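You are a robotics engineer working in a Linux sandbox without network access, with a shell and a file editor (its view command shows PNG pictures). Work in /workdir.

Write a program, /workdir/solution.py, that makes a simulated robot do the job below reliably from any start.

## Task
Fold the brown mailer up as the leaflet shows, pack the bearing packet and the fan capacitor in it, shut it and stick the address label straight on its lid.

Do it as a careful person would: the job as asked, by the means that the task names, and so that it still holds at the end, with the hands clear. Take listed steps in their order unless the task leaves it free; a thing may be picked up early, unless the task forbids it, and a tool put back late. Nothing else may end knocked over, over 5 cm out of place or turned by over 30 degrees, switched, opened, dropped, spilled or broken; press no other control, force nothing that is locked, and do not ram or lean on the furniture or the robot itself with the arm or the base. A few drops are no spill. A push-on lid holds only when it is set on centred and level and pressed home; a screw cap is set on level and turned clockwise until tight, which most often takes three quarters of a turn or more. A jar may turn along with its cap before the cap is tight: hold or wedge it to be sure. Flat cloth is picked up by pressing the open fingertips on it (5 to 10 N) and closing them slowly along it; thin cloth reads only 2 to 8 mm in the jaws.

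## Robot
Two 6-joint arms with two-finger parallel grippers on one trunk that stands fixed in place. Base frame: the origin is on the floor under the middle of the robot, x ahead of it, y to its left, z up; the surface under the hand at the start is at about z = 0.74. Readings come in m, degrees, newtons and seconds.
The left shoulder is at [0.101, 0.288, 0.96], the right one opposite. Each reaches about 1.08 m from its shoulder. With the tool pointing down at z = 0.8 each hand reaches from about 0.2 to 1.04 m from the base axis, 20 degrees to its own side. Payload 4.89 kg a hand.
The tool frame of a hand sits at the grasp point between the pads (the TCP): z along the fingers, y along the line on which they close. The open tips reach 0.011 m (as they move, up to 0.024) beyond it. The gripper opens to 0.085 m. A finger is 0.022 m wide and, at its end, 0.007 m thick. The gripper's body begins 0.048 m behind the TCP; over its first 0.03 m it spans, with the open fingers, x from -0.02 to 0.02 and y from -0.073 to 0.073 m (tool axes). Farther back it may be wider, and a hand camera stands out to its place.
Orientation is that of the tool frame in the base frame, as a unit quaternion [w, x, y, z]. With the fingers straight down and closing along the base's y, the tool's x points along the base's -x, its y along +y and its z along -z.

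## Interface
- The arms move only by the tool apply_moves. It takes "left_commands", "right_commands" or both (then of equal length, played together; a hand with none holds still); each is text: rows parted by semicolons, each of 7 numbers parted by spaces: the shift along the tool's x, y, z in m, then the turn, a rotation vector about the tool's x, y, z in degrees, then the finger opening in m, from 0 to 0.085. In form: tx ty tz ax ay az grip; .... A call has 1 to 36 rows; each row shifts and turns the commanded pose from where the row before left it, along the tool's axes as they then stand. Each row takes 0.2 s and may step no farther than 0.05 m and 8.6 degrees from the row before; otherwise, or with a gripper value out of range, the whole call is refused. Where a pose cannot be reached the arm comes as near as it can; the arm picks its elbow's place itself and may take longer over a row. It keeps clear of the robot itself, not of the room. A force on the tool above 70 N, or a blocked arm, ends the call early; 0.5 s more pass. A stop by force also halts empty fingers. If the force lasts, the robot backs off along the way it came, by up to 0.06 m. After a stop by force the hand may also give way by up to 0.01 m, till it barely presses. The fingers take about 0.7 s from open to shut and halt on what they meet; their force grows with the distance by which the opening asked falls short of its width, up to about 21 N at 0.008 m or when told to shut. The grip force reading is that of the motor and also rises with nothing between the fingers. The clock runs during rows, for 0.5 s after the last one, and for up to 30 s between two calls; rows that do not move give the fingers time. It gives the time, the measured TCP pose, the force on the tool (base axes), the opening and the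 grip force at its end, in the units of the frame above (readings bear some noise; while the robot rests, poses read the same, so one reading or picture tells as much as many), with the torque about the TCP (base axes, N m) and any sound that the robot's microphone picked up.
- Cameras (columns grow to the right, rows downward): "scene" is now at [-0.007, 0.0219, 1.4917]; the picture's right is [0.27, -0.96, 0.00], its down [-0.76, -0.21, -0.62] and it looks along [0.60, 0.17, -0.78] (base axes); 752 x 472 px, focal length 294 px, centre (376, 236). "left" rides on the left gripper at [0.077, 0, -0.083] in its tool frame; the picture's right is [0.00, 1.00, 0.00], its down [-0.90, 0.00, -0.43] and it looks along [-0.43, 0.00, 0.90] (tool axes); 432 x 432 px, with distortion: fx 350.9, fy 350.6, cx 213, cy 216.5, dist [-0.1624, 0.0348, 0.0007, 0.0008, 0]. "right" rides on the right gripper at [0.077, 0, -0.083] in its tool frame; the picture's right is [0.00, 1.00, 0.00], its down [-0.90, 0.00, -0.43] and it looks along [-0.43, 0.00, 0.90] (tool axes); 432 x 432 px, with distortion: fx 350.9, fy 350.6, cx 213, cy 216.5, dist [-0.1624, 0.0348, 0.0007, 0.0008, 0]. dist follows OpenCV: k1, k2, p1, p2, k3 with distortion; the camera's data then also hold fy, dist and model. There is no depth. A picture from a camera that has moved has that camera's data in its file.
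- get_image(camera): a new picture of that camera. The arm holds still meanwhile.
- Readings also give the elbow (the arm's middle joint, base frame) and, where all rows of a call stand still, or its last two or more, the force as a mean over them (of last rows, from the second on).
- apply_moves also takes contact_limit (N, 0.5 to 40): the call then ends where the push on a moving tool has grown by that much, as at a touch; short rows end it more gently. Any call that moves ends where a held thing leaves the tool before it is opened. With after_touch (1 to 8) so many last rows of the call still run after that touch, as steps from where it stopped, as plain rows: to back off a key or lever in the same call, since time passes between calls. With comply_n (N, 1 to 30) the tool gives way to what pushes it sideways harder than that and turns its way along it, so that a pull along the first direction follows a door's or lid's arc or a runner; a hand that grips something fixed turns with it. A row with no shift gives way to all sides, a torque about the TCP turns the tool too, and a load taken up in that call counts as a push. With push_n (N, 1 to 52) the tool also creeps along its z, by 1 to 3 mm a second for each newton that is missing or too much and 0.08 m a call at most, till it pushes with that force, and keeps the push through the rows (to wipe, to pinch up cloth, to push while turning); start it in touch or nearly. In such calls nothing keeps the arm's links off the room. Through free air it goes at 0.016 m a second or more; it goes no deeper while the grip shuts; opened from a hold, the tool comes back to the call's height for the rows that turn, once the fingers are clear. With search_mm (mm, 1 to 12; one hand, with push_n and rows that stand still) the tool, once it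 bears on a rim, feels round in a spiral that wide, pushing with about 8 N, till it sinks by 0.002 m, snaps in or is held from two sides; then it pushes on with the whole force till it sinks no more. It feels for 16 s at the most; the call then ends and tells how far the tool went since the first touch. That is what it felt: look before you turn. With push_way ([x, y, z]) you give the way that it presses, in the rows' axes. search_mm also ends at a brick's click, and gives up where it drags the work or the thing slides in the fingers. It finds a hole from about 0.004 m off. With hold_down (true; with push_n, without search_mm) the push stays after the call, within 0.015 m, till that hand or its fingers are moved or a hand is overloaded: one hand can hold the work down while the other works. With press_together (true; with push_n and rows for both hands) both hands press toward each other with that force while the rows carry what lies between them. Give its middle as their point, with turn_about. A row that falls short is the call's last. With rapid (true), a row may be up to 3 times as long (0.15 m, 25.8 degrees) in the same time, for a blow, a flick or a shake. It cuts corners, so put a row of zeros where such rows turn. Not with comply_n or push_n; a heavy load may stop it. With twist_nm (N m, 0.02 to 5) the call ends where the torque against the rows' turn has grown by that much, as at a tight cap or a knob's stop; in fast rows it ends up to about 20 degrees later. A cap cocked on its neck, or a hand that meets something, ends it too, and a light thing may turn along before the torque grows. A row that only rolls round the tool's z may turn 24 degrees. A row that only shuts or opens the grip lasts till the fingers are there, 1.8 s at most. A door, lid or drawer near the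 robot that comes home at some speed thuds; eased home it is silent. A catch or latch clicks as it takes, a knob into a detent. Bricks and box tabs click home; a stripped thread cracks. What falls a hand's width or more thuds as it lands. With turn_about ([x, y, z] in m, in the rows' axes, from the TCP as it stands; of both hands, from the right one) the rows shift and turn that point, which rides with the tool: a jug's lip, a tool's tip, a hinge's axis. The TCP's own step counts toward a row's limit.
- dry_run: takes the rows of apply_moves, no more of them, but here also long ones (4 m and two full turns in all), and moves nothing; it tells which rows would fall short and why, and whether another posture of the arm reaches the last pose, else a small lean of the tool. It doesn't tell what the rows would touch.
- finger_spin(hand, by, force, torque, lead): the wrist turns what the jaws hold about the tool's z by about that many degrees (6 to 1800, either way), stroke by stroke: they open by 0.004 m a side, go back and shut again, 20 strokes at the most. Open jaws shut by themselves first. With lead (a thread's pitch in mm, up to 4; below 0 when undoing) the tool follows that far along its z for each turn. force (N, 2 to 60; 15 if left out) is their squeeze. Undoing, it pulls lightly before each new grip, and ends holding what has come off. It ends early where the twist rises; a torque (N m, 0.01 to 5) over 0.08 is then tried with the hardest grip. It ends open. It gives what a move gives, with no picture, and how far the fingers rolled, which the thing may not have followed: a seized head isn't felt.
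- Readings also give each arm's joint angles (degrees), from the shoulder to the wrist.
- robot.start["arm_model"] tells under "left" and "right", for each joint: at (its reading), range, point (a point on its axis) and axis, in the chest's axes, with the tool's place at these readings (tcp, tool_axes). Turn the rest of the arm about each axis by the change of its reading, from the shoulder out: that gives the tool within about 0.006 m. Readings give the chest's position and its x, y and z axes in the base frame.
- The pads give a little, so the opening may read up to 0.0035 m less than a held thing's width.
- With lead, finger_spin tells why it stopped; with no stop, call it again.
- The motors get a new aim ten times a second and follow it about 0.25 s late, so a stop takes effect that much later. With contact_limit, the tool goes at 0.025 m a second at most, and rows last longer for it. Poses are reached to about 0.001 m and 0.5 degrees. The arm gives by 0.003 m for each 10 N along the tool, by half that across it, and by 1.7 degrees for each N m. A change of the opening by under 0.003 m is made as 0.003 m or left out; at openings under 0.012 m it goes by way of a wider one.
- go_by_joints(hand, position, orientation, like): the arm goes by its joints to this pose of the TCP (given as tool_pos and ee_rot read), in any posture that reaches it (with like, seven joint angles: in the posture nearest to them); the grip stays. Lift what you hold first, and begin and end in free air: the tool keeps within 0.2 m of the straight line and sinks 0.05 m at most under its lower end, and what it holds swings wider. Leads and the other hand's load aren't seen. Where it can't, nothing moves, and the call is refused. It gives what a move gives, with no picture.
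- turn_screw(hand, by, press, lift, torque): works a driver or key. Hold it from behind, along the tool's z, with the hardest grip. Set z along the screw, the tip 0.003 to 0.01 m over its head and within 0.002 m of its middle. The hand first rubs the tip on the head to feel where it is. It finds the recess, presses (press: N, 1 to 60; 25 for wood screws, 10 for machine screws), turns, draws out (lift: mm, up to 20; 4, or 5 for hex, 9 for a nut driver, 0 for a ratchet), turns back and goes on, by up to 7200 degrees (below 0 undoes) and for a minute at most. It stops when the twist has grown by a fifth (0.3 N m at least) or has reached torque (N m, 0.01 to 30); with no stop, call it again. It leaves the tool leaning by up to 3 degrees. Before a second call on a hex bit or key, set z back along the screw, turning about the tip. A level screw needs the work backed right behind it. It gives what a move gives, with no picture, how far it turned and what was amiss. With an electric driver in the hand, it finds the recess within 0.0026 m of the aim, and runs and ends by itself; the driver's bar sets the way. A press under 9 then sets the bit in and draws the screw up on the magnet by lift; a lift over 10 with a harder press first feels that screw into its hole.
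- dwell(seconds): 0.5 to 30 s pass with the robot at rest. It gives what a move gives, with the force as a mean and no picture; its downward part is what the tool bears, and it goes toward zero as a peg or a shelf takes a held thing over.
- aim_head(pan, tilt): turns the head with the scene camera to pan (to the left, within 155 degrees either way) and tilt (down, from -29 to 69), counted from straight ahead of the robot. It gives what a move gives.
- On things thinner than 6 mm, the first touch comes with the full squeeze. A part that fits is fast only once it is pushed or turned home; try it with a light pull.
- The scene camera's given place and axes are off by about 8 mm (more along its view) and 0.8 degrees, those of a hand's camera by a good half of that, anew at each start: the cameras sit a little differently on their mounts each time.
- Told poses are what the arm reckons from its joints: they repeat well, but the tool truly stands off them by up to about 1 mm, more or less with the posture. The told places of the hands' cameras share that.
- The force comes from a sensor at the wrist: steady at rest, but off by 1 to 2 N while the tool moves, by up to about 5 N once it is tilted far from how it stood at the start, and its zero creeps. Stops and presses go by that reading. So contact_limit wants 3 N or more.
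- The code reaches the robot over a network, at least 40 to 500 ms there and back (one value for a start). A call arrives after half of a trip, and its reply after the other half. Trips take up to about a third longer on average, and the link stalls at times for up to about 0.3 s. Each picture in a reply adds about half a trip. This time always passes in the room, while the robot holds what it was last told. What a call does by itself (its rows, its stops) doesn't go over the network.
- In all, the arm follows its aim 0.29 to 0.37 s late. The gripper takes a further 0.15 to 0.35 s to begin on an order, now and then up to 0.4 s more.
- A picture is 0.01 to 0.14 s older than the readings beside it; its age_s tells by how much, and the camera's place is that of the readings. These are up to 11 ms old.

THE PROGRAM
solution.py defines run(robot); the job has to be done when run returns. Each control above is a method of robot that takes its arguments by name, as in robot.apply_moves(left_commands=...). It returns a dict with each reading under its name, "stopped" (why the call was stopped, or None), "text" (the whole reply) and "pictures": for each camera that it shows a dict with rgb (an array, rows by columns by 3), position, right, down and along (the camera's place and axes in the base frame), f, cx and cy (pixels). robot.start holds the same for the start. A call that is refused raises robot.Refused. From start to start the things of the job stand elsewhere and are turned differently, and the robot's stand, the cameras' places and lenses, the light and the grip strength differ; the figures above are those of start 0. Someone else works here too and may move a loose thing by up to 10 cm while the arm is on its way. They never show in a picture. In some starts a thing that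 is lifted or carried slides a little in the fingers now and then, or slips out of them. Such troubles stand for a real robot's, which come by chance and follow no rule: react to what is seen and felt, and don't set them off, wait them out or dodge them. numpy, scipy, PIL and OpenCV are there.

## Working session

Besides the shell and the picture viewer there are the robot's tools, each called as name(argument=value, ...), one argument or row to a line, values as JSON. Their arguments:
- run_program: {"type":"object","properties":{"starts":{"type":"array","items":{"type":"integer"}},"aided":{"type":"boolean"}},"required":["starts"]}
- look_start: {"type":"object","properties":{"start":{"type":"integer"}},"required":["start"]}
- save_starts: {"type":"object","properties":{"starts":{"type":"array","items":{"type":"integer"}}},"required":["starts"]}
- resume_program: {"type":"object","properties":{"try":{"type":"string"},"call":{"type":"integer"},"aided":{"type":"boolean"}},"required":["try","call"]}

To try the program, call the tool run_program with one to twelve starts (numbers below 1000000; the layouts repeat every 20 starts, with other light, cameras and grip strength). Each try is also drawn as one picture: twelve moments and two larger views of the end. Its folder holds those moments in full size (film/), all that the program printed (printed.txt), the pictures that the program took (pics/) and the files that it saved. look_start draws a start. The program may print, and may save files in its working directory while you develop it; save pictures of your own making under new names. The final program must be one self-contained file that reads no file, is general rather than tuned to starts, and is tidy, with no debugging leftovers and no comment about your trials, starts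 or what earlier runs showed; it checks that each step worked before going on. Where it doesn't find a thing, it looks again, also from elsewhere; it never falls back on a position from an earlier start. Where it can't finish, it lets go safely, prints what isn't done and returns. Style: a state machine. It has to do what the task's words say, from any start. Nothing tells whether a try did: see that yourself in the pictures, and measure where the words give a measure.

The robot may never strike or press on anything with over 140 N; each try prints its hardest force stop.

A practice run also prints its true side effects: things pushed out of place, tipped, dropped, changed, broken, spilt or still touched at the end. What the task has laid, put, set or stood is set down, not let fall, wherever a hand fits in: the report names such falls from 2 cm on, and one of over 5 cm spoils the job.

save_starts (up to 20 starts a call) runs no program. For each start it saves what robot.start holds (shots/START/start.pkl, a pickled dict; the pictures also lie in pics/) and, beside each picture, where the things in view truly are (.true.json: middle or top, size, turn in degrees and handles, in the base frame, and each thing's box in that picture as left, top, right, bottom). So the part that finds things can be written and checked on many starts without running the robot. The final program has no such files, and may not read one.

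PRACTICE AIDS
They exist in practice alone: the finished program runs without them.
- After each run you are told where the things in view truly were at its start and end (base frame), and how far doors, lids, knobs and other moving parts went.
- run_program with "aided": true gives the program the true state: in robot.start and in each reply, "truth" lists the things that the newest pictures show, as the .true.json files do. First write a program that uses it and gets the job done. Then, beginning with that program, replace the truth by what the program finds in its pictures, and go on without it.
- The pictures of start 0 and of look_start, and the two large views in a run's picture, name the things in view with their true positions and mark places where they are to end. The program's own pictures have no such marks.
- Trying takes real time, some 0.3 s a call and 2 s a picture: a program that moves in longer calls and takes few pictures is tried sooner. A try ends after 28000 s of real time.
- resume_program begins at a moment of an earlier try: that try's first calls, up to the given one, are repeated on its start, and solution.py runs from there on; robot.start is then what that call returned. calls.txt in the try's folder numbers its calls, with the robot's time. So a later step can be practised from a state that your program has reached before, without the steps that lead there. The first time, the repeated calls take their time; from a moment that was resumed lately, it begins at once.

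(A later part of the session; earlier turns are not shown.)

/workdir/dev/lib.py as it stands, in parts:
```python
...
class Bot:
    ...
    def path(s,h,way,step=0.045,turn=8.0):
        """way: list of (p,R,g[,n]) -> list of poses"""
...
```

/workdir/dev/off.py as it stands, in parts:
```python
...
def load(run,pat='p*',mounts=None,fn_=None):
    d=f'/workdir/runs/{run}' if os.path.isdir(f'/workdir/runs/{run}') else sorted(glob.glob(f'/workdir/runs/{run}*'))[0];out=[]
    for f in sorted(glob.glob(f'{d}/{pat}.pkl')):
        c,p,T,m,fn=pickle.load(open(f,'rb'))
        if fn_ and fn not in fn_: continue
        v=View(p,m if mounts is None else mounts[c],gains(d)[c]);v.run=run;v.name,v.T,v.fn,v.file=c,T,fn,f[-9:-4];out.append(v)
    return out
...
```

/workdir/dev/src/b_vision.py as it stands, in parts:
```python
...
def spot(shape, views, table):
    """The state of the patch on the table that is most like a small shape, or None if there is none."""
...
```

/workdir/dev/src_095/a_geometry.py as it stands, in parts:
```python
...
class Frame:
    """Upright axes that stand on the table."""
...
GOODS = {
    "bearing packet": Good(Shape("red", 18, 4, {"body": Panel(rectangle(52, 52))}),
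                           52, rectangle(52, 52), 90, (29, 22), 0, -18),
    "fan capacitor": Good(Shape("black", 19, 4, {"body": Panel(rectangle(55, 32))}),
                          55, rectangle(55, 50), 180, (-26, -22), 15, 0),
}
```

```bash
cd /workdir; dev/mk clean; awk 'length>120{print FILENAME": "FNR}' solution.py; wc -l solution.py; cat dev/off.py | head -60; ls shots | head -30 | tr '\n' ' '; head -60 dev/src/a_geometry.py
```

```text
1834 solution.py
import glob,pickle,sys,time
import os
if os.path.exists("/workdir/dev/v.png"): os.remove("/workdir/dev/v.png")
exec(''.join(open(f).read() for f in sorted(glob.glob('/workdir/dev/src/*.py'))))
np.set_printoptions(precision=1,suppress=True,linewidth=170)
_GN={}
def gains(d):
    if d not in _GN:
        fs=sorted(glob.glob(f'{d}/p*.pkl'));L=[pickle.load(open(f,'rb')) for f in fs[:9]];G={c:np.ones(3) for c in CAMERAS}
        if L[0][4]=='survey':
            S=[l for l in L if l[4]=='survey'];T={}
            for l in S: T.update(l[2])
            if 'brown mailer' in T: st=tr(T,'brown mailer')
            else: st=calib([View(l[1],np.zeros(7),np.ones(3)) for l in S],{})
            G={c:colour_gain([View(l[1],np.zeros(7),np.ones(3)) for l in S if l[0]==c],st) for c in CAMERAS}
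        _GN[d]=G
    return _GN[d]
def load(run,pat='p*',mounts=None,fn_=None):
    d=f'/workdir/runs/{run}' if os.path.isdir(f'/workdir/runs/{run}') else sorted(glob.glob(f'/workdir/runs/{run}*'))[0];out=[]
    for f in sorted(glob.glob(f'{d}/{pat}.pkl')):
        c,p,T,m,fn=pickle.load(open(f,'rb'))
        if fn_ and fn not in fn_: continue
        v=View(p,m if mounts is None else mounts[c],gains(d)[c]);v.run=run;v.name,v.T,v.fn,v.file=c,T,fn,f[-9:-4];out.append(v)
    return out
def tr(T,n):
    t=T[n];return dict(x=1000*t['centre'][0],y=1000*t['centre'][1],yaw=t['yaw']+(90 if n=='brown mailer' else 0))
def calib(views,mounts):
    st=search(MAILER,views[:1],{"x":650,"y":0,"yaw":0},grid(300,450,25),np.arange(0,360,10),18)
    st=search(MAILER,views[:1],st,grid(24,24,6),np.arange(-9,10,3),7)
    return fit(MAILER,views,st,PLACE_SPREAD,(30,20,12,8,5,4,3,3),[(m,SCENE_CAMERA_ERROR if c=='scene' else HAND_CAMERA_ERROR) for c,m in mounts.items()])
def fresh(): return {c:np.zeros(7) for c in('scene','left','right')}
def ortho(v,fr,ur,vr,z,res):
    U,V=np.meshgrid(np.arange(ur[1],ur[0],-res),np.arange(vr[1],vr[0],-res),indexing='ij')
    m=v.project(fr.point(np.stack([U,V,0*U+z],-1))).astype(np.float32)
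    return cv2.remap(v.rgb,m[...,0],m[...,1],cv2.INTER_CUBIC).clip(0,255).astype(np.uint8)[:,:,::-1].copy()
def draw(v,shape,st,sc=2,reach=3):
    im=cv2.resize(v.rgb.clip(0,255).astype(np.uint8)[:,:,::-1],None,fx=sc,fy=sc,interpolation=cv2.INTER_CUBIC)
    o=v.outline(shape,st);e=v.edges(shape.colour,o.pixels,o.normals,reach)
    for p,x in zip(o.pixels,e): cv2.circle(im,tuple(int(k) for k in (p+.5)*sc),1,(0,0,255) if np.isnan(x) else (0,255,0) if abs(x)<1.5 else (0,255,255),-1)
    return im if v.name=='scene' else im[::-1,::-1].copy()
def show(ims,cols):
    H=max(i.shape[0] for i in ims);W=max(i.shape[1] for i in ims);out=np.zeros(((len(ims)+cols-1)//cols*H,cols*W,3),np.uint8)
    for k,i in enumerate(ims): out[k//cols*H:k//cols*H+i.shape[0],k%cols*W:k%cols*W+i.shape[1]]=i
    cv2.imwrite('/workdir/dev/v.png',out)
_SH={'front wall':'front','back wall':'back','lid':'lid','tuck flap':'tuck'}
for _s,_n in((1,'left'),(-1,'right')): _SH.update({_n+' outer wall':('outer',_s),_n+' wall top':('top',_s),_n+' inner wall':('inner',_s),_n+' front ear':('front ear',_s),_n+' back ear':('back ear',_s),_n+' lid wing':('wing',_s)})
def truestate(T):
    return {**tr(T,'brown mailer'),**{_SH[k[13:]]:t['now'] for k,t in T.items() if k[13:] in _SH and 'now' in t}}
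0 1 10 11 12 13 14 15 16 17 18 19 2 3 4 5 6 7 8 9 """Folds a flat mailer, packs two goods in it, shuts it and sticks a label on its lid.

Lengths are in mm, angles in degrees and forces in N. A thing's own axes are u, v and z,
with z counted up from the table. On the mailer u runs from the middle of the bottom
toward the lid and v to the left.
"""
import itertools
import re
from collections import Counter, namedtuple
from functools import cached_property

import cv2
import numpy as np
from scipy.sparse import coo_matrix
from scipy.sparse.csgraph import dijkstra
from scipy.spatial.transform import Rotation

LEFT, RIGHT = 1, -1
SIDES = (LEFT, RIGHT)
HAND = {LEFT: "left", RIGHT: "right"}
TABLE = 740.0
ALONG, ACROSS, UP = np.eye(3)


class Trouble(Exception):
    """A step did not go as it should."""


# ---------------------------------------------------------------- geometry

def vec(*values):
    return np.array(values, float)


def cos(angle):
    return np.cos(np.radians(angle))


def sin(angle):
    return np.sin(np.radians(angle))


def wrap(angle, period=360):
    return (angle + period / 2) % period - period / 2


def blend(key, table):
    """The values that lie at a key between the rows of a table."""
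    return [np.interp(key, list(table), column) for column in zip(*table.values())]


def rotation(vector):
    """The matrix of a rotation vector."""
    return cv2.Rodrigues(np.radians(np.asarray(vector, float)))[0]


def rotation_vector(matrix):
    return Rotation.from_matrix(matrix).as_rotvec(degrees=True)
```

```bash
cd /workdir; cat > dev/ts.py <<'E'
exec(open('/workdir/dev/off.py').read())
from multiprocessing import Pool
def one(run):
    out=[]
    try: vs=load(run,fn_=('find_good','survey_site'))
    except Exception as e: return []
    for v in [v for v in vs if v.name=='scene'][:4]:
        if 'bearing packet' not in v.T: continue
        t=v.T['bearing packet']
        if t['centre'][2]>0.7505: continue
        st=spot(GOODS['bearing packet'].shape,[v],Frame(340,0))
        out.append((run,v.file,None if st is None else round(float(np.hypot(st['x']-1000*t['centre'][0],st['y']-1000*t['centre'][1])))))
    return out
runs=[os.path.basename(d) for d in sorted(glob.glob('/workdir/runs/0[7-9]*')) if glob.glob(d+'/p0*.pkl')]
with Pool(4) as p: R=sum(p.map(one,runs),[])
print(len(runs),len(R),[r for r in R if r[2] is None or r[2]>20])
E
nproc; timeout 550 python3 dev/ts.py
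```

```text
2
48 137 [('073_start39', 'p0037', 40), ('073_start39', 'p0207', 40), ('081_start23', 'p0055', 45)]
```

run_program(
  starts=[121,122,123,124,125,127,128,131],
)

```text
start 121: the program ran to its end; ended at 893 s after 417 calls; force stops 1, the hardest at 70 N; side effects: none; picture: runs/101_start121/film.png
truly, at the start (base frame, m): brown mailer middle [0.728, 0.023, 0.741], turned 26.0 degrees; bearing packet middle [0.544, 0.485, 0.749], turned 132.0 degrees; brown mailer inside top [0.727, 0.027, 0.743], turned 26.0 degrees; fan capacitor middle [0.737, 0.407, 0.749], turned -172.0 degrees; address label middle [0.585, -0.279, 0.81], turned -124.0 degrees; brown mailer tuck flap middle [0.608, 0.267, 0.741], turned to -0.0 degrees (shut 90.0, open 0.0); brown mailer left inner wall middle [0.55, -0.065, 0.741], turned to 0.0 degrees (shut 90.0, open 0.0); brown mailer left wall top middle [0.581, -0.05, 0.741], turned to 0.0 degrees (shut 90.0, open 0.0); brown mailer left front ear middle [0.659, -0.113, 0.741], turned to -0.0 degrees (shut 90.0, open 0.0); label feeder middle [0.63, -0.31, 0.792], turned -124.0 degrees; brown mailer left outer wall middle [0.612, -0.034, 0.741], turned to 0.0 degrees (shut 90.0, open 0.0); brown mailer lid middle [0.647, 0.189, 0.741], turned to -0.0 degrees (shut 90.0, open 0.0); brown mailer left lid wing middle [0.547, 0.141, 0.741], turned to 0.0 degrees (shut 90.0, open 0.0); brown mailer right lid wing middle [0.745, 0.239, 0.741], turned to 0.0 degrees (shut 90.0, open 0.0); brown mailer left back ear middle [0.578, 0.051, 0.741], turned to 0.0 degrees (shut 90.0, open 0.0); brown mailer front wall middle [0.77, -0.06, 0.741], turned to 0.0 degrees (shut 90.0, open 0.0)
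truly, at the end (base frame, m): address label middle [0.555, 0.068, 0.804], turned -89.0 degrees; label feeder middle [0.63, -0.31, 0.792], turned -124.0 degrees; brown mailer left wall top middle [0.554, 0.189, 0.805], turned to 81.9 degrees (shut 90.0, open 0.0); brown mailer left outer wall middle [0.554, 0.192, 0.773], turned to 89.6 degrees (shut 90.0, open 0.0); brown mailer left inner wall middle [0.554, 0.185, 0.774], turned to 97.4 degrees (shut 90.0, open 0.0); brown mailer left lid wing middle [0.554, 0.181, 0.779], turned to 89.0 degrees (shut 90.0, open 0.0)
truly, parts that move: brown mailer tuck flap turns from 90 (shut) to 0 (open) degrees: -0 at the start, -0 to 108.3 on the way, 88.3 at the end; brown mailer left inner wall turns from 90 (shut) to 0 (open) degrees: 0 at the start, -0.2 to 100.6 on the way, 97.4 at the end; brown mailer left wall top turns from 90 (shut) to 0 (open) degrees: 0 at the start, -0.1 to 94.6 on the way, 81.9 at the end; brown mailer left front ear turns from 90 (shut) to 0 (open) degrees: -0 at the start, -36.2 to 143.2 on the way, 89.5 at the end; brown mailer left outer wall turns from 90 (shut) to 0 (open) degrees: 0 at the start, 0 to 90.2 on the way, 89.6 at the end; brown mailer lid turns from 90 (shut) to 0 (open) degrees: -0 at the start, -0 to 91.3 on the way, 91.3 at the end; brown mailer left lid wing turns from 90 (shut) to 0 (open) degrees: 0 at the start, 0 to 94 on the way, 89 at the end; brown mailer right lid wing turns from 90 (shut) to 0 (open) degrees: 0 at the start, 0 to 95.5 on the way, 89 at the end

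start 122: the program ran to its end; ended at 179 s after 99 calls; force stops 0; side effects: none; picture: runs/101_start122/film.png
truly, at the start (base frame, m): brown mailer middle [0.589, 0.108, 0.741], turned 167.0 degrees; bearing packet middle [0.444, 0.358, 0.749], turned 59.0 degrees; brown mailer inside top [0.588, 0.104, 0.743], turned 167.0 degrees; fan capacitor middle [0.431, 0.257, 0.749], turned -53.0 degrees; address label middle [0.721, -0.198, 0.81], turned -126.0 degrees; brown mailer tuck flap middle [0.529, -0.158, 0.741], turned to -0.0 degrees (shut 90.0, open 0.0); brown mailer lid middle [0.548, -0.072, 0.741], turned to -0.0 degrees (shut 90.0, open 0.0); brown mailer left lid wing middle [0.656, -0.098, 0.741], turned to 0.0 degrees (shut 90.0, open 0.0); brown mailer right lid wing middle [0.44, -0.049, 0.741], turned to 0.0 degrees (shut 90.0, open 0.0); brown mailer back wall middle [0.568, 0.017, 0.741], turned to -0.0 degrees (shut 90.0, open 0.0); brown mailer front wall middle [0.609, 0.198, 0.741], turned to 0.0 degrees (shut 90.0, open 0.0); brown mailer left back ear middle [0.688, -0.009, 0.741], turned to 0.0 degrees (shut 90.0, open 0.0); brown mailer right back ear middle [0.449, 0.045, 0.741], turned to 0.0 degrees (shut 90.0, open 0.0); label feeder middle [0.765, -0.23, 0.792], turned -126.0 degrees; brown mailer right front ear middle [0.49, 0.224, 0.741], turned to -0.0 degrees (shut 90.0, open 0.0); brown mailer left front ear middle [0.729, 0.17, 0.741], turned to -0.0 degrees (shut 90.0, open 0.0)
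truly, at the end (base frame, m): brown mailer middle [0.589, 0.108, 0.741], turned 167.0 degrees; bearing packet middle [0.444, 0.358, 0.749], turned 59.0 degrees; brown mailer inside top [0.588, 0.104, 0.743], turned 167.0 degrees; fan capacitor middle [0.43, 0.287, 0.749], turned -53.0 degrees; address label middle [0.721, -0.198, 0.81], turned -126.0 degrees; brown mailer right front ear middle [0.49, 0.224, 0.741], turned to -0.0 degrees (shut 90.0, open 0.0)
truly, parts that move: brown mailer tuck flap turns from 90 (shut) to 0 (open) degrees: -0 at the start, -0 to -0 on the way, -0 at the end; brown mailer lid turns from 90 (shut) to 0 (open) degrees: -0 at the start, -0 to -0 on the way, -0 at the end; brown mailer left lid wing turns from 90 (shut) to 0 (open) degrees: 0 at the start, 0 to 0 on the way, 0 at the end; brown mailer right lid wing turns from 90 (shut) to 0 (open) degrees: 0 at the start, 0 to 0 on the way, 0 at the end; brown mailer back wall turns from 90 (shut) to 0 (open) degrees: -0 at the start, -0 to -0 on the way, -0 at the end; brown mailer front wall turns from 90 (shut) to 0 (open) degrees: 0 at the start, 0 to 0 on the way, 0 at the end; brown mailer left back ear turns from 90 (shut) to 0 (open) degrees: 0 at the start, 0 to 0 on the way, 0 at the end; brown mailer right back ear turns from 90 (shut) to 0 (open) degrees: 0 at the start, 0 to 0 on the way, 0 at the end
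bring_to_edge: stopped in row 7 (left hand): the force on the tool changed by as much as was asked; the commanded pose now lies on the row's line, as far along as the tool got
bring_to_edge: there is no room to turn the blank
bring_to_edge: there is no room to turn the blank
bring_to_edge: there is no room to turn the blank
bring_to_edge: there is no room to turn the blank
Gave up at 'bring_to_edge'. Not done: folding, packing the bearing packet, packing the fan capacitor, shutting, labelling.

start 123: the program ran to its end; ended at 1029 s after 432 calls; force stops 0; side effects: none; picture: runs/101_start123/film.png
truly, at the start (base frame, m): brown mailer middle [0.717, 0.12, 0.741], turned -171.0 degrees; bearing packet middle [0.726, 0.363, 0.749], turned 16.0 degrees; brown mailer inside top [0.718, 0.116, 0.743], turned -171.0 degrees; fan capacitor middle [0.606, 0.441, 0.749], turned -56.0 degrees; address label middle [0.562, -0.246, 0.81], turned -69.0 degrees; label feeder middle [0.613, -0.227, 0.792], turned -69.0 degrees; brown mailer right lid wing middle [0.638, -0.081, 0.741], turned to 0.0 degrees (shut 90.0, open 0.0); brown mailer tuck flap middle [0.761, -0.149, 0.741], turned to -0.0 degrees (shut 90.0, open 0.0); brown mailer lid middle [0.747, -0.062, 0.741], turned to -0.0 degrees (shut 90.0, open 0.0); brown mailer right back ear middle [0.611, 0.009, 0.741], turned to 0.0 degrees (shut 90.0, open 0.0); brown mailer back wall middle [0.732, 0.028, 0.741], turned to -0.0 degrees (shut 90.0, open 0.0); brown mailer left lid wing middle [0.856, -0.045, 0.741], turned to 0.0 degrees (shut 90.0, open 0.0); brown mailer right outer wall middle [0.589, 0.098, 0.741], turned to 0.0 degrees (shut 90.0, open 0.0); brown mailer front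 wall middle [0.702, 0.211, 0.741], turned to 0.0 degrees (shut 90.0, open 0.0); brown mailer right wall top middle [0.555, 0.093, 0.741], turned to 0.0 degrees (shut 90.0, open 0.0); brown mailer right inner wall middle [0.521, 0.087, 0.741], turned to 0.0 degrees (shut 90.0, open 0.0)
truly, at the end (base frame, m): address label middle [0.555, 0.059, 0.804], turned -90.0 degrees; label feeder middle [0.613, -0.227, 0.792], turned -69.0 degrees; brown mailer left wall top middle [0.554, 0.179, 0.805], turned to 82.5 degrees (shut 90.0, open 0.0); brown mailer left outer wall middle [0.554, 0.183, 0.773], turned to 89.6 degrees (shut 90.0, open 0.0); brown mailer left inner wall middle [0.555, 0.175, 0.774], turned to 96.8 degrees (shut 90.0, open 0.0); brown mailer left lid wing middle [0.555, 0.171, 0.779], turned to 89.0 degrees (shut 90.0, open 0.0)
truly, parts that move: brown mailer right lid wing turns from 90 (shut) to 0 (open) degrees: 0 at the start, 0 to 95.6 on the way, 89 at the end; brown mailer tuck flap turns from 90 (shut) to 0 (open) degrees: -0 at the start, -0 to 108.4 on the way, 88.2 at the end; brown mailer lid turns from 90 (shut) to 0 (open) degrees: -0 at the start, -0.7 to 91.3 on the way, 91.3 at the end; brown mailer right back ear turns from 90 (shut) to 0 (open) degrees: 0 at the start, -30.9 to 145.3 on the way, 89.5 at the end; brown mailer back wall turns from 90 (shut) to 0 (open) degrees: -0 at the start, -0.5 to 148.9 on the way, 90.9 at the end; brown mailer left lid wing turns from 90 (shut) to 0 (open) degrees: 0 at the start, 0 to 94.2 on the way, 89 at the end; brown mailer right outer wall turns from 90 (shut) to 0 (open) degrees: 0 at the start, -0.2 to 90.3 on the way, 89.6 at the end; brown mailer front wall turns from 90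 (shut) to 0 (open) degrees: 0 at the start, -2 to 148.9 on the way, 89.4 at the end
solution.py:260: RuntimeWarning: divide by zero encountered in divide
  tint = (blue - green) / (level * (1 - np.exp(-table_blueness)))
solution.py:260: RuntimeWarning: invalid value encountered in divide
  tint = (blue - green) / (level * (1 - np.exp(-table_blueness)))

start 124: the program ran to its end; ended at 811 s after 394 calls; force stops 0; side effects: none; picture: runs/101_start124/film.png
truly, at the start (base frame, m): brown mailer middle [0.741, 0.093, 0.741], turned -165.0 degrees; bearing packet middle [0.665, 0.408, 0.749], turned -1.0 degrees; brown mailer inside top [0.742, 0.089, 0.743], turned -165.0 degrees; fan capacitor middle [0.781, 0.328, 0.749], turned 121.0 degrees; address label middle [0.806, -0.261, 0.81], turned -127.0 degrees; brown mailer right lid wing middle [0.683, -0.115, 0.741], turned to 0.0 degrees (shut 90.0, open 0.0); brown mailer tuck flap middle [0.812, -0.17, 0.741], turned to -0.0 degrees (shut 90.0, open 0.0); label feeder middle [0.85, -0.294, 0.792], turned -127.0 degrees; brown mailer lid middle [0.789, -0.085, 0.741], turned to -0.0 degrees (shut 90.0, open 0.0); brown mailer right back ear middle [0.647, -0.028, 0.741], turned to 0.0 degrees (shut 90.0, open 0.0); brown mailer front wall middle [0.716, 0.182, 0.741], turned to 0.0 degrees (shut 90.0, open 0.0); brown mailer back wall middle [0.765, 0.003, 0.741], turned to -0.0 degrees (shut 90.0, open 0.0); brown mailer left front ear middle [0.834, 0.214, 0.741], turned to -0.0 degrees (shut 90.0, open 0.0); brown mailer right front ear middle [0.598, 0.149, 0.741], turned to -0.0 degrees (shut 90.0, open 0.0); brown mailer right wall top middle [0.581, 0.05, 0.741],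 turned to 0.0 degrees (shut 90.0, open 0.0); brown mailer right outer wall middle [0.615, 0.059, 0.741], turned to -0.0 degrees (shut 90.0, open 0.0)
truly, at the end (base frame, m): address label middle [0.643, 0.066, 0.804], turned -90.0 degrees; brown mailer left wall top middle [0.643, 0.183, 0.805], turned to 81.7 degrees (shut 90.0, open 0.0)
truly, parts that move: brown mailer right lid wing turns from 90 (shut) to 0 (open) degrees: 0 at the start, 0 to 95.5 on the way, 89 at the end; brown mailer tuck flap turns from 90 (shut) to 0 (open) degrees: -0 at the start, -0 to 107.8 on the way, 88.3 at the end; brown mailer lid turns from 90 (shut) to 0 (open) degrees: -0 at the start, -0.9 to 91.3 on the way, 91.3 at the end; brown mailer right back ear turns from 90 (shut) to 0 (open) degrees: 0 at the start, -28.5 to 142.1 on the way, 89.6 at the end; brown mailer front wall turns from 90 (shut) to 0 (open) degrees: 0 at the start, -2 to 149.1 on the way, 89.3 at the end; brown mailer back wall turns from 90 (shut) to 0 (open) degrees: -0 at the start, -0.5 to 148.3 on the way, 90.9 at the end; brown mailer left front ear turns from 90 (shut) to 0 (open) degrees: -0 at the start, -37.3 to 144.3 on the way, 89.5 at the end; brown mailer right front ear turns from 90 (shut) to 0 (open) degrees: -0 at the start, -37.3 to 143 on the way, 89.5 at the end

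start 125: the program ran to its end; ended at 945 s after 479 calls; force stops 0; side effects: spares label on the floor; picture: runs/101_start125/film.png
truly, at the start (base frame, m): brown mailer middle [0.65, 0.256, 0.741], turned -100.0 degrees; bearing packet middle [0.669, 0.552, 0.749], turned -132.0 degrees; brown mailer inside top [0.654, 0.256, 0.743], turned -100.0 degrees; fan capacitor middle [0.881, 0.46, 0.749], turned 125.0 degrees; address label middle [0.792, -0.137, 0.81], turned -97.0 degrees; brown mailer left inner wall middle [0.685, 0.452, 0.741], turned to 0.0 degrees (shut 90.0, open 0.0); brown mailer right inner wall middle [0.615, 0.06, 0.741], turned to 0.0 degrees (shut 90.0, open 0.0); brown mailer left front ear middle [0.581, 0.393, 0.741], turned to -0.0 degrees (shut 90.0, open 0.0); brown mailer left wall top middle [0.679, 0.419, 0.741], turned to 0.0 degrees (shut 90.0, open 0.0); brown mailer right wall top middle [0.621, 0.094, 0.741], turned to 0.0 degrees (shut 90.0, open 0.0); brown mailer left outer wall middle [0.672, 0.384, 0.741], turned to 0.0 degrees (shut 90.0, open 0.0); brown mailer right outer wall middle [0.627, 0.128, 0.741], turned to 0.0 degrees (shut 90.0, open 0.0); brown mailer right back ear middle [0.719, 0.12, 0.741], turned to 0.0 degrees (shut 90.0, open 0.0); label feeder middle [0.847, -0.144, 0.792], turned -97.0 degrees; brown mailer right front ear middle [0.538, 0.152, 0.741], turned to -0.0 degrees (shut 90.0, open 0.0); brown mailer right lid wing middle [0.813, 0.115, 0.741], turned to 0.0 degrees (shut 90.0, open 0.0)
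truly, at the end (base frame, m): brown mailer middle [0.592, 0.089, 0.741], turned -89.0 degrees; address label middle [0.285, 0.058, 0.0], turned -133.0 degrees; brown mailer left lid wing middle [0.59, 0.177, 0.815], turned to 88.2 degrees (shut 90.0, open 0.0); brown mailer left wall top middle [0.591, 0.184, 0.805], turned to 82.0 degrees (shut 90.0, open 0.0); brown mailer left outer wall middle [0.591, 0.187, 0.773], turned to 89.6 degrees (shut 90.0, open 0.0); brown mailer left inner wall middle [0.591, 0.18, 0.774], turned to 97.3 degrees (shut 90.0, open 0.0)
truly, parts that move: brown mailer left inner wall turns from 90 (shut) to 0 (open) degrees: 0 at the start, 0 to 102 on the way, 97.3 at the end; brown mailer right inner wall turns from 90 (shut) to 0 (open) degrees: 0 at the start, 0 to 99.1 on the way, 95.9 at the end; brown mailer left front ear turns from 90 (shut) to 0 (open) degrees: -0 at the start, -29.9 to 143 on the way, 89.5 at the end; brown mailer left wall top turns from 90 (shut) to 0 (open) degrees: 0 at the start, 0 to 95.2 on the way, 82 at the end; brown mailer right wall top turns from 90 (shut) to 0 (open) degrees: 0 at the start, 0 to 99.6 on the way, 83.4 at the end; brown mailer left outer wall turns from 90 (shut) to 0 (open) degrees: 0 at the start, 0 to 90.3 on the way, 89.6 at the end; brown mailer right outer wall turns from 90 (shut) to 0 (open) degrees: 0 at the start, -0.2 to 90.4 on the way, 89.6 at the end; brown mailer right back ear turns from 90 (shut) to 0 (open) degrees: 0 at the start, -31.9 to 144.1 on the way, 89.5 at the end
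press_label: the label is not on the lid
peel_label: the label is not to be seen
peel_label: the label is not to be seen
peel_label: the label is not to be seen
peel_label: the label is not to be seen
peel_label: the label is not to be seen
Gave up at 'peel_label'. Not done: labelling.

start 127: the program ran to its end; ended at 949 s after 437 calls; force stops 0; side effects: none; picture: runs/101_start127/film.png
truly, at the start (base frame, m): brown mailer middle [0.665, -0.043, 0.741], turned -73.0 degrees; bearing packet middle [0.923, 0.271, 0.749], turned -76.0 degrees; brown mailer inside top [0.669, -0.042, 0.743], turned -73.0 degrees; fan capacitor middle [0.816, 0.325, 0.749], turned 50.0 degrees; address label middle [0.926, -0.406, 0.81], turned -61.0 degrees; brown mailer right inner wall middle [0.722, -0.234, 0.741], turned to 0.0 degrees (shut 90.0, open 0.0); brown mailer right wall top middle [0.712, -0.201, 0.741], turned to 0.0 degrees (shut 90.0, open 0.0); brown mailer right outer wall middle [0.702, -0.168, 0.741], turned to 0.0 degrees (shut 90.0, open 0.0); brown mailer right front ear middle [0.612, -0.186, 0.741], turned to -0.0 degrees (shut 90.0, open 0.0); brown mailer right back ear middle [0.788, -0.134, 0.741], turned to 0.0 degrees (shut 90.0, open 0.0); brown mailer left inner wall middle [0.609, 0.148, 0.741], turned to 0.0 degrees (shut 90.0, open 0.0); brown mailer front wall middle [0.576, -0.069, 0.741], turned to 0.0 degrees (shut 90.0, open 0.0); brown mailer left wall top middle [0.618, 0.115, 0.741], turned to 0.0 degrees (shut 90.0, open 0.0); brown mailer left front ear middle [0.543, 0.048, 0.741], turned to -0.0 degrees (shut 90.0, open 0.0); brown mailer left outer wall middle [0.628, 0.082, 0.741], turned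 to 0.0 degrees (shut 90.0, open 0.0); brown mailer right lid wing middle [0.874, -0.096, 0.741], turned to 0.0 degrees (shut 90.0, open 0.0)
truly, at the end (base frame, m): address label middle [0.643, 0.063, 0.804], turned -89.0 degrees; brown mailer left wall top middle [0.64, 0.183, 0.805], turned to 82.8 degrees (shut 90.0, open 0.0)
truly, parts that move: brown mailer right inner wall turns from 90 (shut) to 0 (open) degrees: 0 at the start, 0 to 99.4 on the way, 97 at the end; brown mailer right wall top turns from 90 (shut) to 0 (open) degrees: 0 at the start, 0 to 99.4 on the way, 82.3 at the end; brown mailer right outer wall turns from 90 (shut) to 0 (open) degrees: 0 at the start, -0.2 to 90.4 on the way, 89.6 at the end; brown mailer right front ear turns from 90 (shut) to 0 (open) degrees: -0 at the start, -46.1 to 144.2 on the way, 89.5 at the end; brown mailer right back ear turns from 90 (shut) to 0 (open) degrees: 0 at the start, -31.8 to 143.3 on the way, 89.6 at the end; brown mailer left inner wall turns from 90 (shut) to 0 (open) degrees: 0 at the start, 0 to 99.1 on the way, 96.5 at the end; brown mailer front wall turns from 90 (shut) to 0 (open) degrees: 0 at the start, -1.1 to 151.3 on the way, 89.4 at the end; brown mailer left wall top turns from 90 (shut) to 0 (open) degrees: 0 at the start, 0 to 97.8 on the way, 82.8 at the end

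start 128: the program ran to its end; ended at 967 s after 403 calls; force stops 0; side effects: none; picture: runs/101_start128/film.png
truly, at the start (base frame, m): brown mailer middle [0.635, 0.062, 0.741], turned -103.0 degrees; bearing packet middle [0.93, 0.15, 0.749], turned -27.0 degrees; brown mailer inside top [0.638, 0.062, 0.743], turned -103.0 degrees; fan capacitor middle [0.868, 0.31, 0.749], turned -43.0 degrees; address label middle [0.825, -0.233, 0.81], turned -87.0 degrees; brown mailer left inner wall middle [0.679, 0.257, 0.741], turned to 0.0 degrees (shut 90.0, open 0.0); brown mailer left wall top middle [0.671, 0.223, 0.741], turned to 0.0 degrees (shut 90.0, open 0.0); brown mailer left outer wall middle [0.664, 0.189, 0.741], turned to 0.0 degrees (shut 90.0, open 0.0); brown mailer left front ear middle [0.572, 0.202, 0.741], turned to -0.0 degrees (shut 90.0, open 0.0); brown mailer left back ear middle [0.751, 0.161, 0.741], turned to 0.0 degrees (shut 90.0, open 0.0); brown mailer right inner wall middle [0.59, -0.132, 0.741], turned to 0.0 degrees (shut 90.0, open 0.0); brown mailer right wall top middle [0.598, -0.098, 0.741], turned to 0.0 degrees (shut 90.0, open 0.0); brown mailer right outer wall middle [0.606, -0.064, 0.741], turned to 0.0 degrees (shut 90.0, open 0.0); brown mailer right front ear middle [0.518, -0.036, 0.741], turned to -0.0 degrees (shut 90.0, open 0.0); brown mailer front wall middle [0.544, 0.083, 0.741], turned to 0.0 degrees (shut 90.0, open 0.0); brown mailer right back ear middle [0.697, -0.077, 0.741], turned to 0.0 degrees (shut 90.0, open 0.0)
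truly, at the end (base frame, m): address label middle [0.591, 0.065, 0.804], turned -91.0 degrees; brown mailer left wall top middle [0.591, 0.183, 0.805], turned to 82.7 degrees (shut 90.0, open 0.0); brown mailer left outer wall middle [0.591, 0.186, 0.773], turned to 89.6 degrees (shut 90.0, open 0.0); brown mailer left inner wall middle [0.591, 0.179, 0.774], turned to 96.6 degrees (shut 90.0, open 0.0); brown mailer left lid wing middle [0.592, 0.175, 0.779], turned to 89.0 degrees (shut 90.0, open 0.0)
truly, parts that move: brown mailer left inner wall turns from 90 (shut) to 0 (open) degrees: 0 at the start, 0 to 100.8 on the way, 96.6 at the end; brown mailer left wall top turns from 90 (shut) to 0 (open) degrees: 0 at the start, 0 to 96.8 on the way, 82.7 at the end; brown mailer left outer wall turns from 90 (shut) to 0 (open) degrees: 0 at the start, 0 to 90.4 on the way, 89.6 at the end; brown mailer left front ear turns from 90 (shut) to 0 (open) degrees: -0 at the start, -29 to 142.4 on the way, 89.5 at the end; brown mailer left back ear turns from 90 (shut) to 0 (open) degrees: 0 at the start, -33.6 to 143.3 on the way, 89.6 at the end; brown mailer right inner wall turns from 90 (shut) to 0 (open) degrees: 0 at the start, 0 to 99 on the way, 96.5 at the end; brown mailer right wall top turns from 90 (shut) to 0 (open) degrees: 0 at the start, 0 to 99.5 on the way, 82.8 at the end; brown mailer right outer wall turns from 90 (shut) to 0 (open) degrees: 0 at the start, -0.2 to 90.4 on the way, 89.6 at the end

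start 131: the program ran to its end; ended at 863 s after 402 calls; force stops 0; side effects: none; picture: runs/101_start131/film.png
truly, at the start (base frame, m): brown mailer middle [0.603, 0.013, 0.741], turned -73.0 degrees; bearing packet middle [0.604, 0.372, 0.749], turned -109.0 degrees; brown mailer inside top [0.606, 0.014, 0.743], turned -73.0 degrees; fan capacitor middle [0.642, 0.256, 0.749], turned -84.0 degrees; address label middle [0.807, -0.191, 0.81], turned -68.0 degrees; brown mailer left lid wing middle [0.749, 0.172, 0.741], turned to 0.0 degrees (shut 90.0, open 0.0); brown mailer left back ear middle [0.656, 0.156, 0.741], turned to 0.0 degrees (shut 90.0, open 0.0); brown mailer right inner wall middle [0.659, -0.178, 0.741], turned to 0.0 degrees (shut 90.0, open 0.0); brown mailer right wall top middle [0.65, -0.145, 0.741], turned to 0.0 degrees (shut 90.0, open 0.0); brown mailer left inner wall middle [0.546, 0.204, 0.741], turned to 0.0 degrees (shut 90.0, open 0.0); brown mailer right outer wall middle [0.64, -0.112, 0.741], turned to 0.0 degrees (shut 90.0, open 0.0); brown mailer left wall top middle [0.556, 0.171, 0.741], turned to 0.0 degrees (shut 90.0, open 0.0); brown mailer right back ear middle [0.725, -0.078, 0.741], turned to 0.0 degrees (shut 90.0, open 0.0); brown mailer right front ear middle [0.55, -0.13, 0.741], turned to -0.0 degrees (shut 90.0, open 0.0); brown mailer left outer wall middle [0.566, 0.138, 0.741], turned to 0.0 degrees (shut 90.0, open 0.0); label feeder middle [0.858, -0.17, 0.792], turned -68.0 degrees
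truly, at the end (base frame, m): address label middle [0.553, 0.064, 0.804], turned -90.0 degrees; brown mailer left wall top middle [0.552, 0.182, 0.805], turned to 82.2 degrees (shut 90.0, open 0.0); brown mailer left outer wall middle [0.552, 0.185, 0.773], turned to 89.6 degrees (shut 90.0, open 0.0); brown mailer left inner wall middle [0.552, 0.178, 0.774], turned to 97.1 degrees (shut 90.0, open 0.0); brown mailer left lid wing middle [0.552, 0.174, 0.779], turned to 89.0 degrees (shut 90.0, open 0.0)
truly, parts that move: brown mailer left lid wing turns from 90 (shut) to 0 (open) degrees: 0 at the start, 0 to 94.2 on the way, 89 at the end; brown mailer left back ear turns from 90 (shut) to 0 (open) degrees: 0 at the start, -31.2 to 142.1 on the way, 89.6 at the end; brown mailer right inner wall turns from 90 (shut) to 0 (open) degrees: 0 at the start, 0 to 99.6 on the way, 97.1 at the end; brown mailer right wall top turns from 90 (shut) to 0 (open) degrees: 0 at the start, 0 to 99.6 on the way, 82.2 at the end; brown mailer left inner wall turns from 90 (shut) to 0 (open) degrees: 0 at the start, 0 to 100.1 on the way, 97.1 at the end; brown mailer right outer wall turns from 90 (shut) to 0 (open) degrees: 0 at the start, -0.2 to 90.4 on the way, 89.6 at the end; brown mailer left wall top turns from 90 (shut) to 0 (open) degrees: 0 at the start, 0 to 94.1 on the way, 82.2 at the end; brown mailer right back ear turns from 90 (shut) to 0 (open) degrees: 0 at the start, -31.2 to 143.4 on the way, 89.6 at the end
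```

```bash
cd /workdir; ls runs/101_start125 runs/101_start125/film | head -40; ls runs/101_start125/pics | tail -70 | tr '\n' ' '; tail -62 runs/101_start125/calls.txt | cut -c1-110
```

```text
runs/101_start125:
calls.txt
film
film.png
pics
printed.txt
solution.py

runs/101_start125/film:
00_0s.png
01_65s.png
02_103s.png
03_205s.png
04_355s.png
05_480s.png
06_553s.png
07_689s.png
08_797s.png
09_874s.png
10_903s.png
11_945s.png
438_scene.json 438_scene.png 439_left.json 439_left.png 440_right.json 440_right.png 442_right.json 442_right.png 444_scene.json 444_scene.png 445_left.json 445_left.png 446_right.json 446_right.png 448_right.json 448_right.png 456_scene.json 456_scene.png 457_left.json 457_left.png 458_right.json 458_right.png 460_right.json 460_right.png 462_scene.json 462_scene.png 463_left.json 463_left.png 464_right.json 464_right.png 466_right.json 466_right.png 474_scene.json 474_scene.png 475_left.json 475_left.png 476_right.json 476_right.png 478_right.json 478_right.png 480_scene.json 480_scene.png 481_left.json 481_left.png 482_right.json 482_right.png 484_right.json 484_right.png 492_scene.json 492_scene.png 493_left.json 493_left.png 494_right.json 494_right.png 496_right.json 496_right.png 498_scene.json 498_scene.png 499_left.json 499_left.png 500_right.json 500_right.png 502_right.json 502_right.png 510_scene.json 510_scene.png 511_left.json 511_left.png 512_right.json 512_right.png 418 845.7 s get_image
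419 845.8 s get_image
420 849.9 s apply_moves
421 850.0 s get_image
422 854.6 s apply_moves
423 854.6 s get_image
424 854.8 s get_image
425 854.9 s get_image
426 858.5 s apply_moves
427 858.6 s get_image
428 860.9 s apply_moves
429 862.2 s apply_moves
430 865.8 s apply_moves
431 867.3 s apply_moves
432 868.6 s apply_moves
433 870.2 s apply_moves
434 874.1 s apply_moves
435 874.2 s get_image
436 874.3 s get_image
437 874.4 s get_image
438 878.5 s apply_moves
439 878.6 s get_image
440 883.2 s apply_moves
441 883.3 s get_image
442 883.4 s get_image
443 883.5 s get_image
444 887.2 s apply_moves
445 887.3 s get_image
446 889.4 s apply_moves
447 890.8 s apply_moves
448 894.3 s apply_moves
449 895.8 s apply_moves
450 897.2 s apply_moves
451 898.7 s apply_moves
452 902.7 s apply_moves
453 902.7 s get_image
454 902.8 s get_image
455 902.9 s get_image
456 907.2 s apply_moves
457 907.3 s get_image
458 911.8 s apply_moves
459 911.9 s get_image
460 912.0 s get_image
461 912.1 s get_image
462 915.8 s apply_moves
463 915.8 s get_image
464 918.0 s apply_moves
465 919.3 s apply_moves
466 922.9 s apply_moves
467 924.4 s apply_moves
468 925.7 s apply_moves
469 927.2 s apply_moves
470 931.2 s apply_moves
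471 931.3 s get_image
472 931.4 s get_image
473 931.5 s get_image
474 933.2 s apply_moves
475 934.5 s apply_moves
476 938.4 s apply_moves
477 940.0 s apply_moves
478 941.3 s apply_moves
479 945.2 s apply_moves
```

View /workdir/runs/101_start125/film.png

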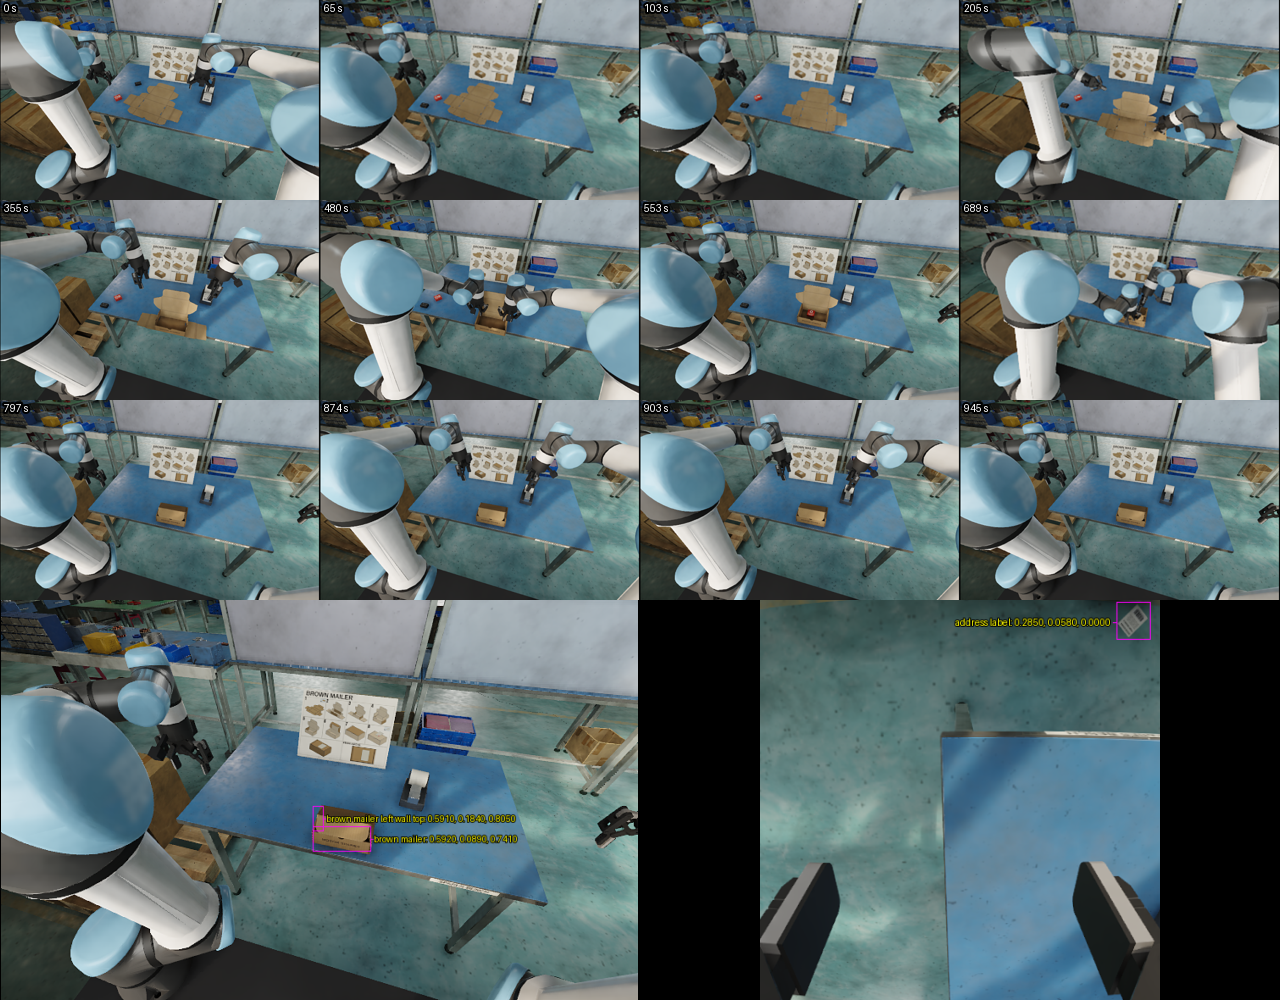

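```bash
cd /workdir; ls runs/101_start125/pics/*.png | sed 's/.*\///' | sed -n 60,130p | tr '\n' ' '; echo; sed -n 305,385p runs/101_start125/calls.txt | awk '{printf "%s:%s:%s  ", $1,$2,substr($4,1,3)}'
```

```text
282_left.png 284_left.png 294_scene.png 295_left.png 296_right.png 304_left.png 306_scene.png 308_left.png 310_left.png 320_scene.png 321_left.png 322_right.png 330_left.png 332_scene.png 333_left.png 334_right.png 336_scene.png 337_left.png 338_right.png 345_scene.png 346_left.png 347_right.png 357_scene.png 358_left.png 359_right.png 383_scene.png 384_left.png 385_right.png 387_right.png 391_right.png 396_left.png 406_scene.png 407_left.png 408_right.png 410_scene.png 411_left.png 412_right.png 420_scene.png 421_left.png 422_right.png 424_right.png 426_scene.png 427_left.png 428_right.png 430_right.png 438_scene.png 439_left.png 440_right.png 442_right.png 444_scene.png 445_left.png 446_right.png 448_right.png 456_scene.png 457_left.png 458_right.png 460_right.png 462_scene.png 463_left.png 464_right.png 466_right.png 474_scene.png 475_left.png 476_right.png 478_right.png 480_scene.png 481_left.png 482_right.png 484_right.png 492_scene.png 493_left.png 
305:616.4:app  306:617.9:app  307:622.4:app  308:622.5:get  309:622.6:get  310:622.7:get  311:625.6:app  312:627.4:app  313:629.9:app  314:634.5:app  315:638.1:app  316:644.6:dwe  317:648.2:app  318:649.9:app  319:654.2:app  320:654.3:get  321:654.4:get  322:654.5:get  323:659.2:app  324:661.9:app  325:662.9:app  326:663.8:app  327:664.7:app  328:665.7:app  329:666.6:app  330:667.5:app  331:675.1:app  332:678.6:dwe  333:681.0:app  334:684.9:app  335:686.5:app  336:687.8:app  337:689.1:app  338:690.5:app  339:692.6:app  340:694.5:app  341:698.1:app  342:703.9:dwe  343:706.4:app  344:710.8:app  345:710.8:get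  346:710.9:get  347:711.0:get  348:715.4:app  349:715.5:get  350:719.6:app  351:719.7:dry  352:724.5:app  353:724.5:get  354:727.5:app  355:731.7:app  356:737.0:app  357:739.5:app  358:739.6:get  359:744.6:app  360:746.8:app  361:750.3:app  362:752.0:app  363:756.8:app  364:758.1:app  365:763.3:app  366:767.2:app  367:767.3:get  368:767.4:get  369:767.5:get  370:769.5:app  371:769.6:get  372:769.7:get  373:769.8:get  374:771.7:app  375:773.0:app  376:777.1:app  377:778.7:app  378:780.0:app  379:784.1:app  380:788.1:app  381:788.2:get  382:788.3:get  383:788.4:get  384:792.5:app  385:792.5:get  
```

```bash
cd /workdir; python3 - <<'E'
import cv2,numpy as np
d='runs/101_start125/pics/'
names=['358_left','359_right','384_left','385_right','407_left','408_right']
ims=[cv2.imread(d+n+'.png')[::-1,::-1] for n in names]
cv2.imwrite('dev/v.png',np.vstack([np.hstack(ims[0::2]),np.hstack(ims[1::2])]))
E
dev/mk; echo built
```

```text
built
```

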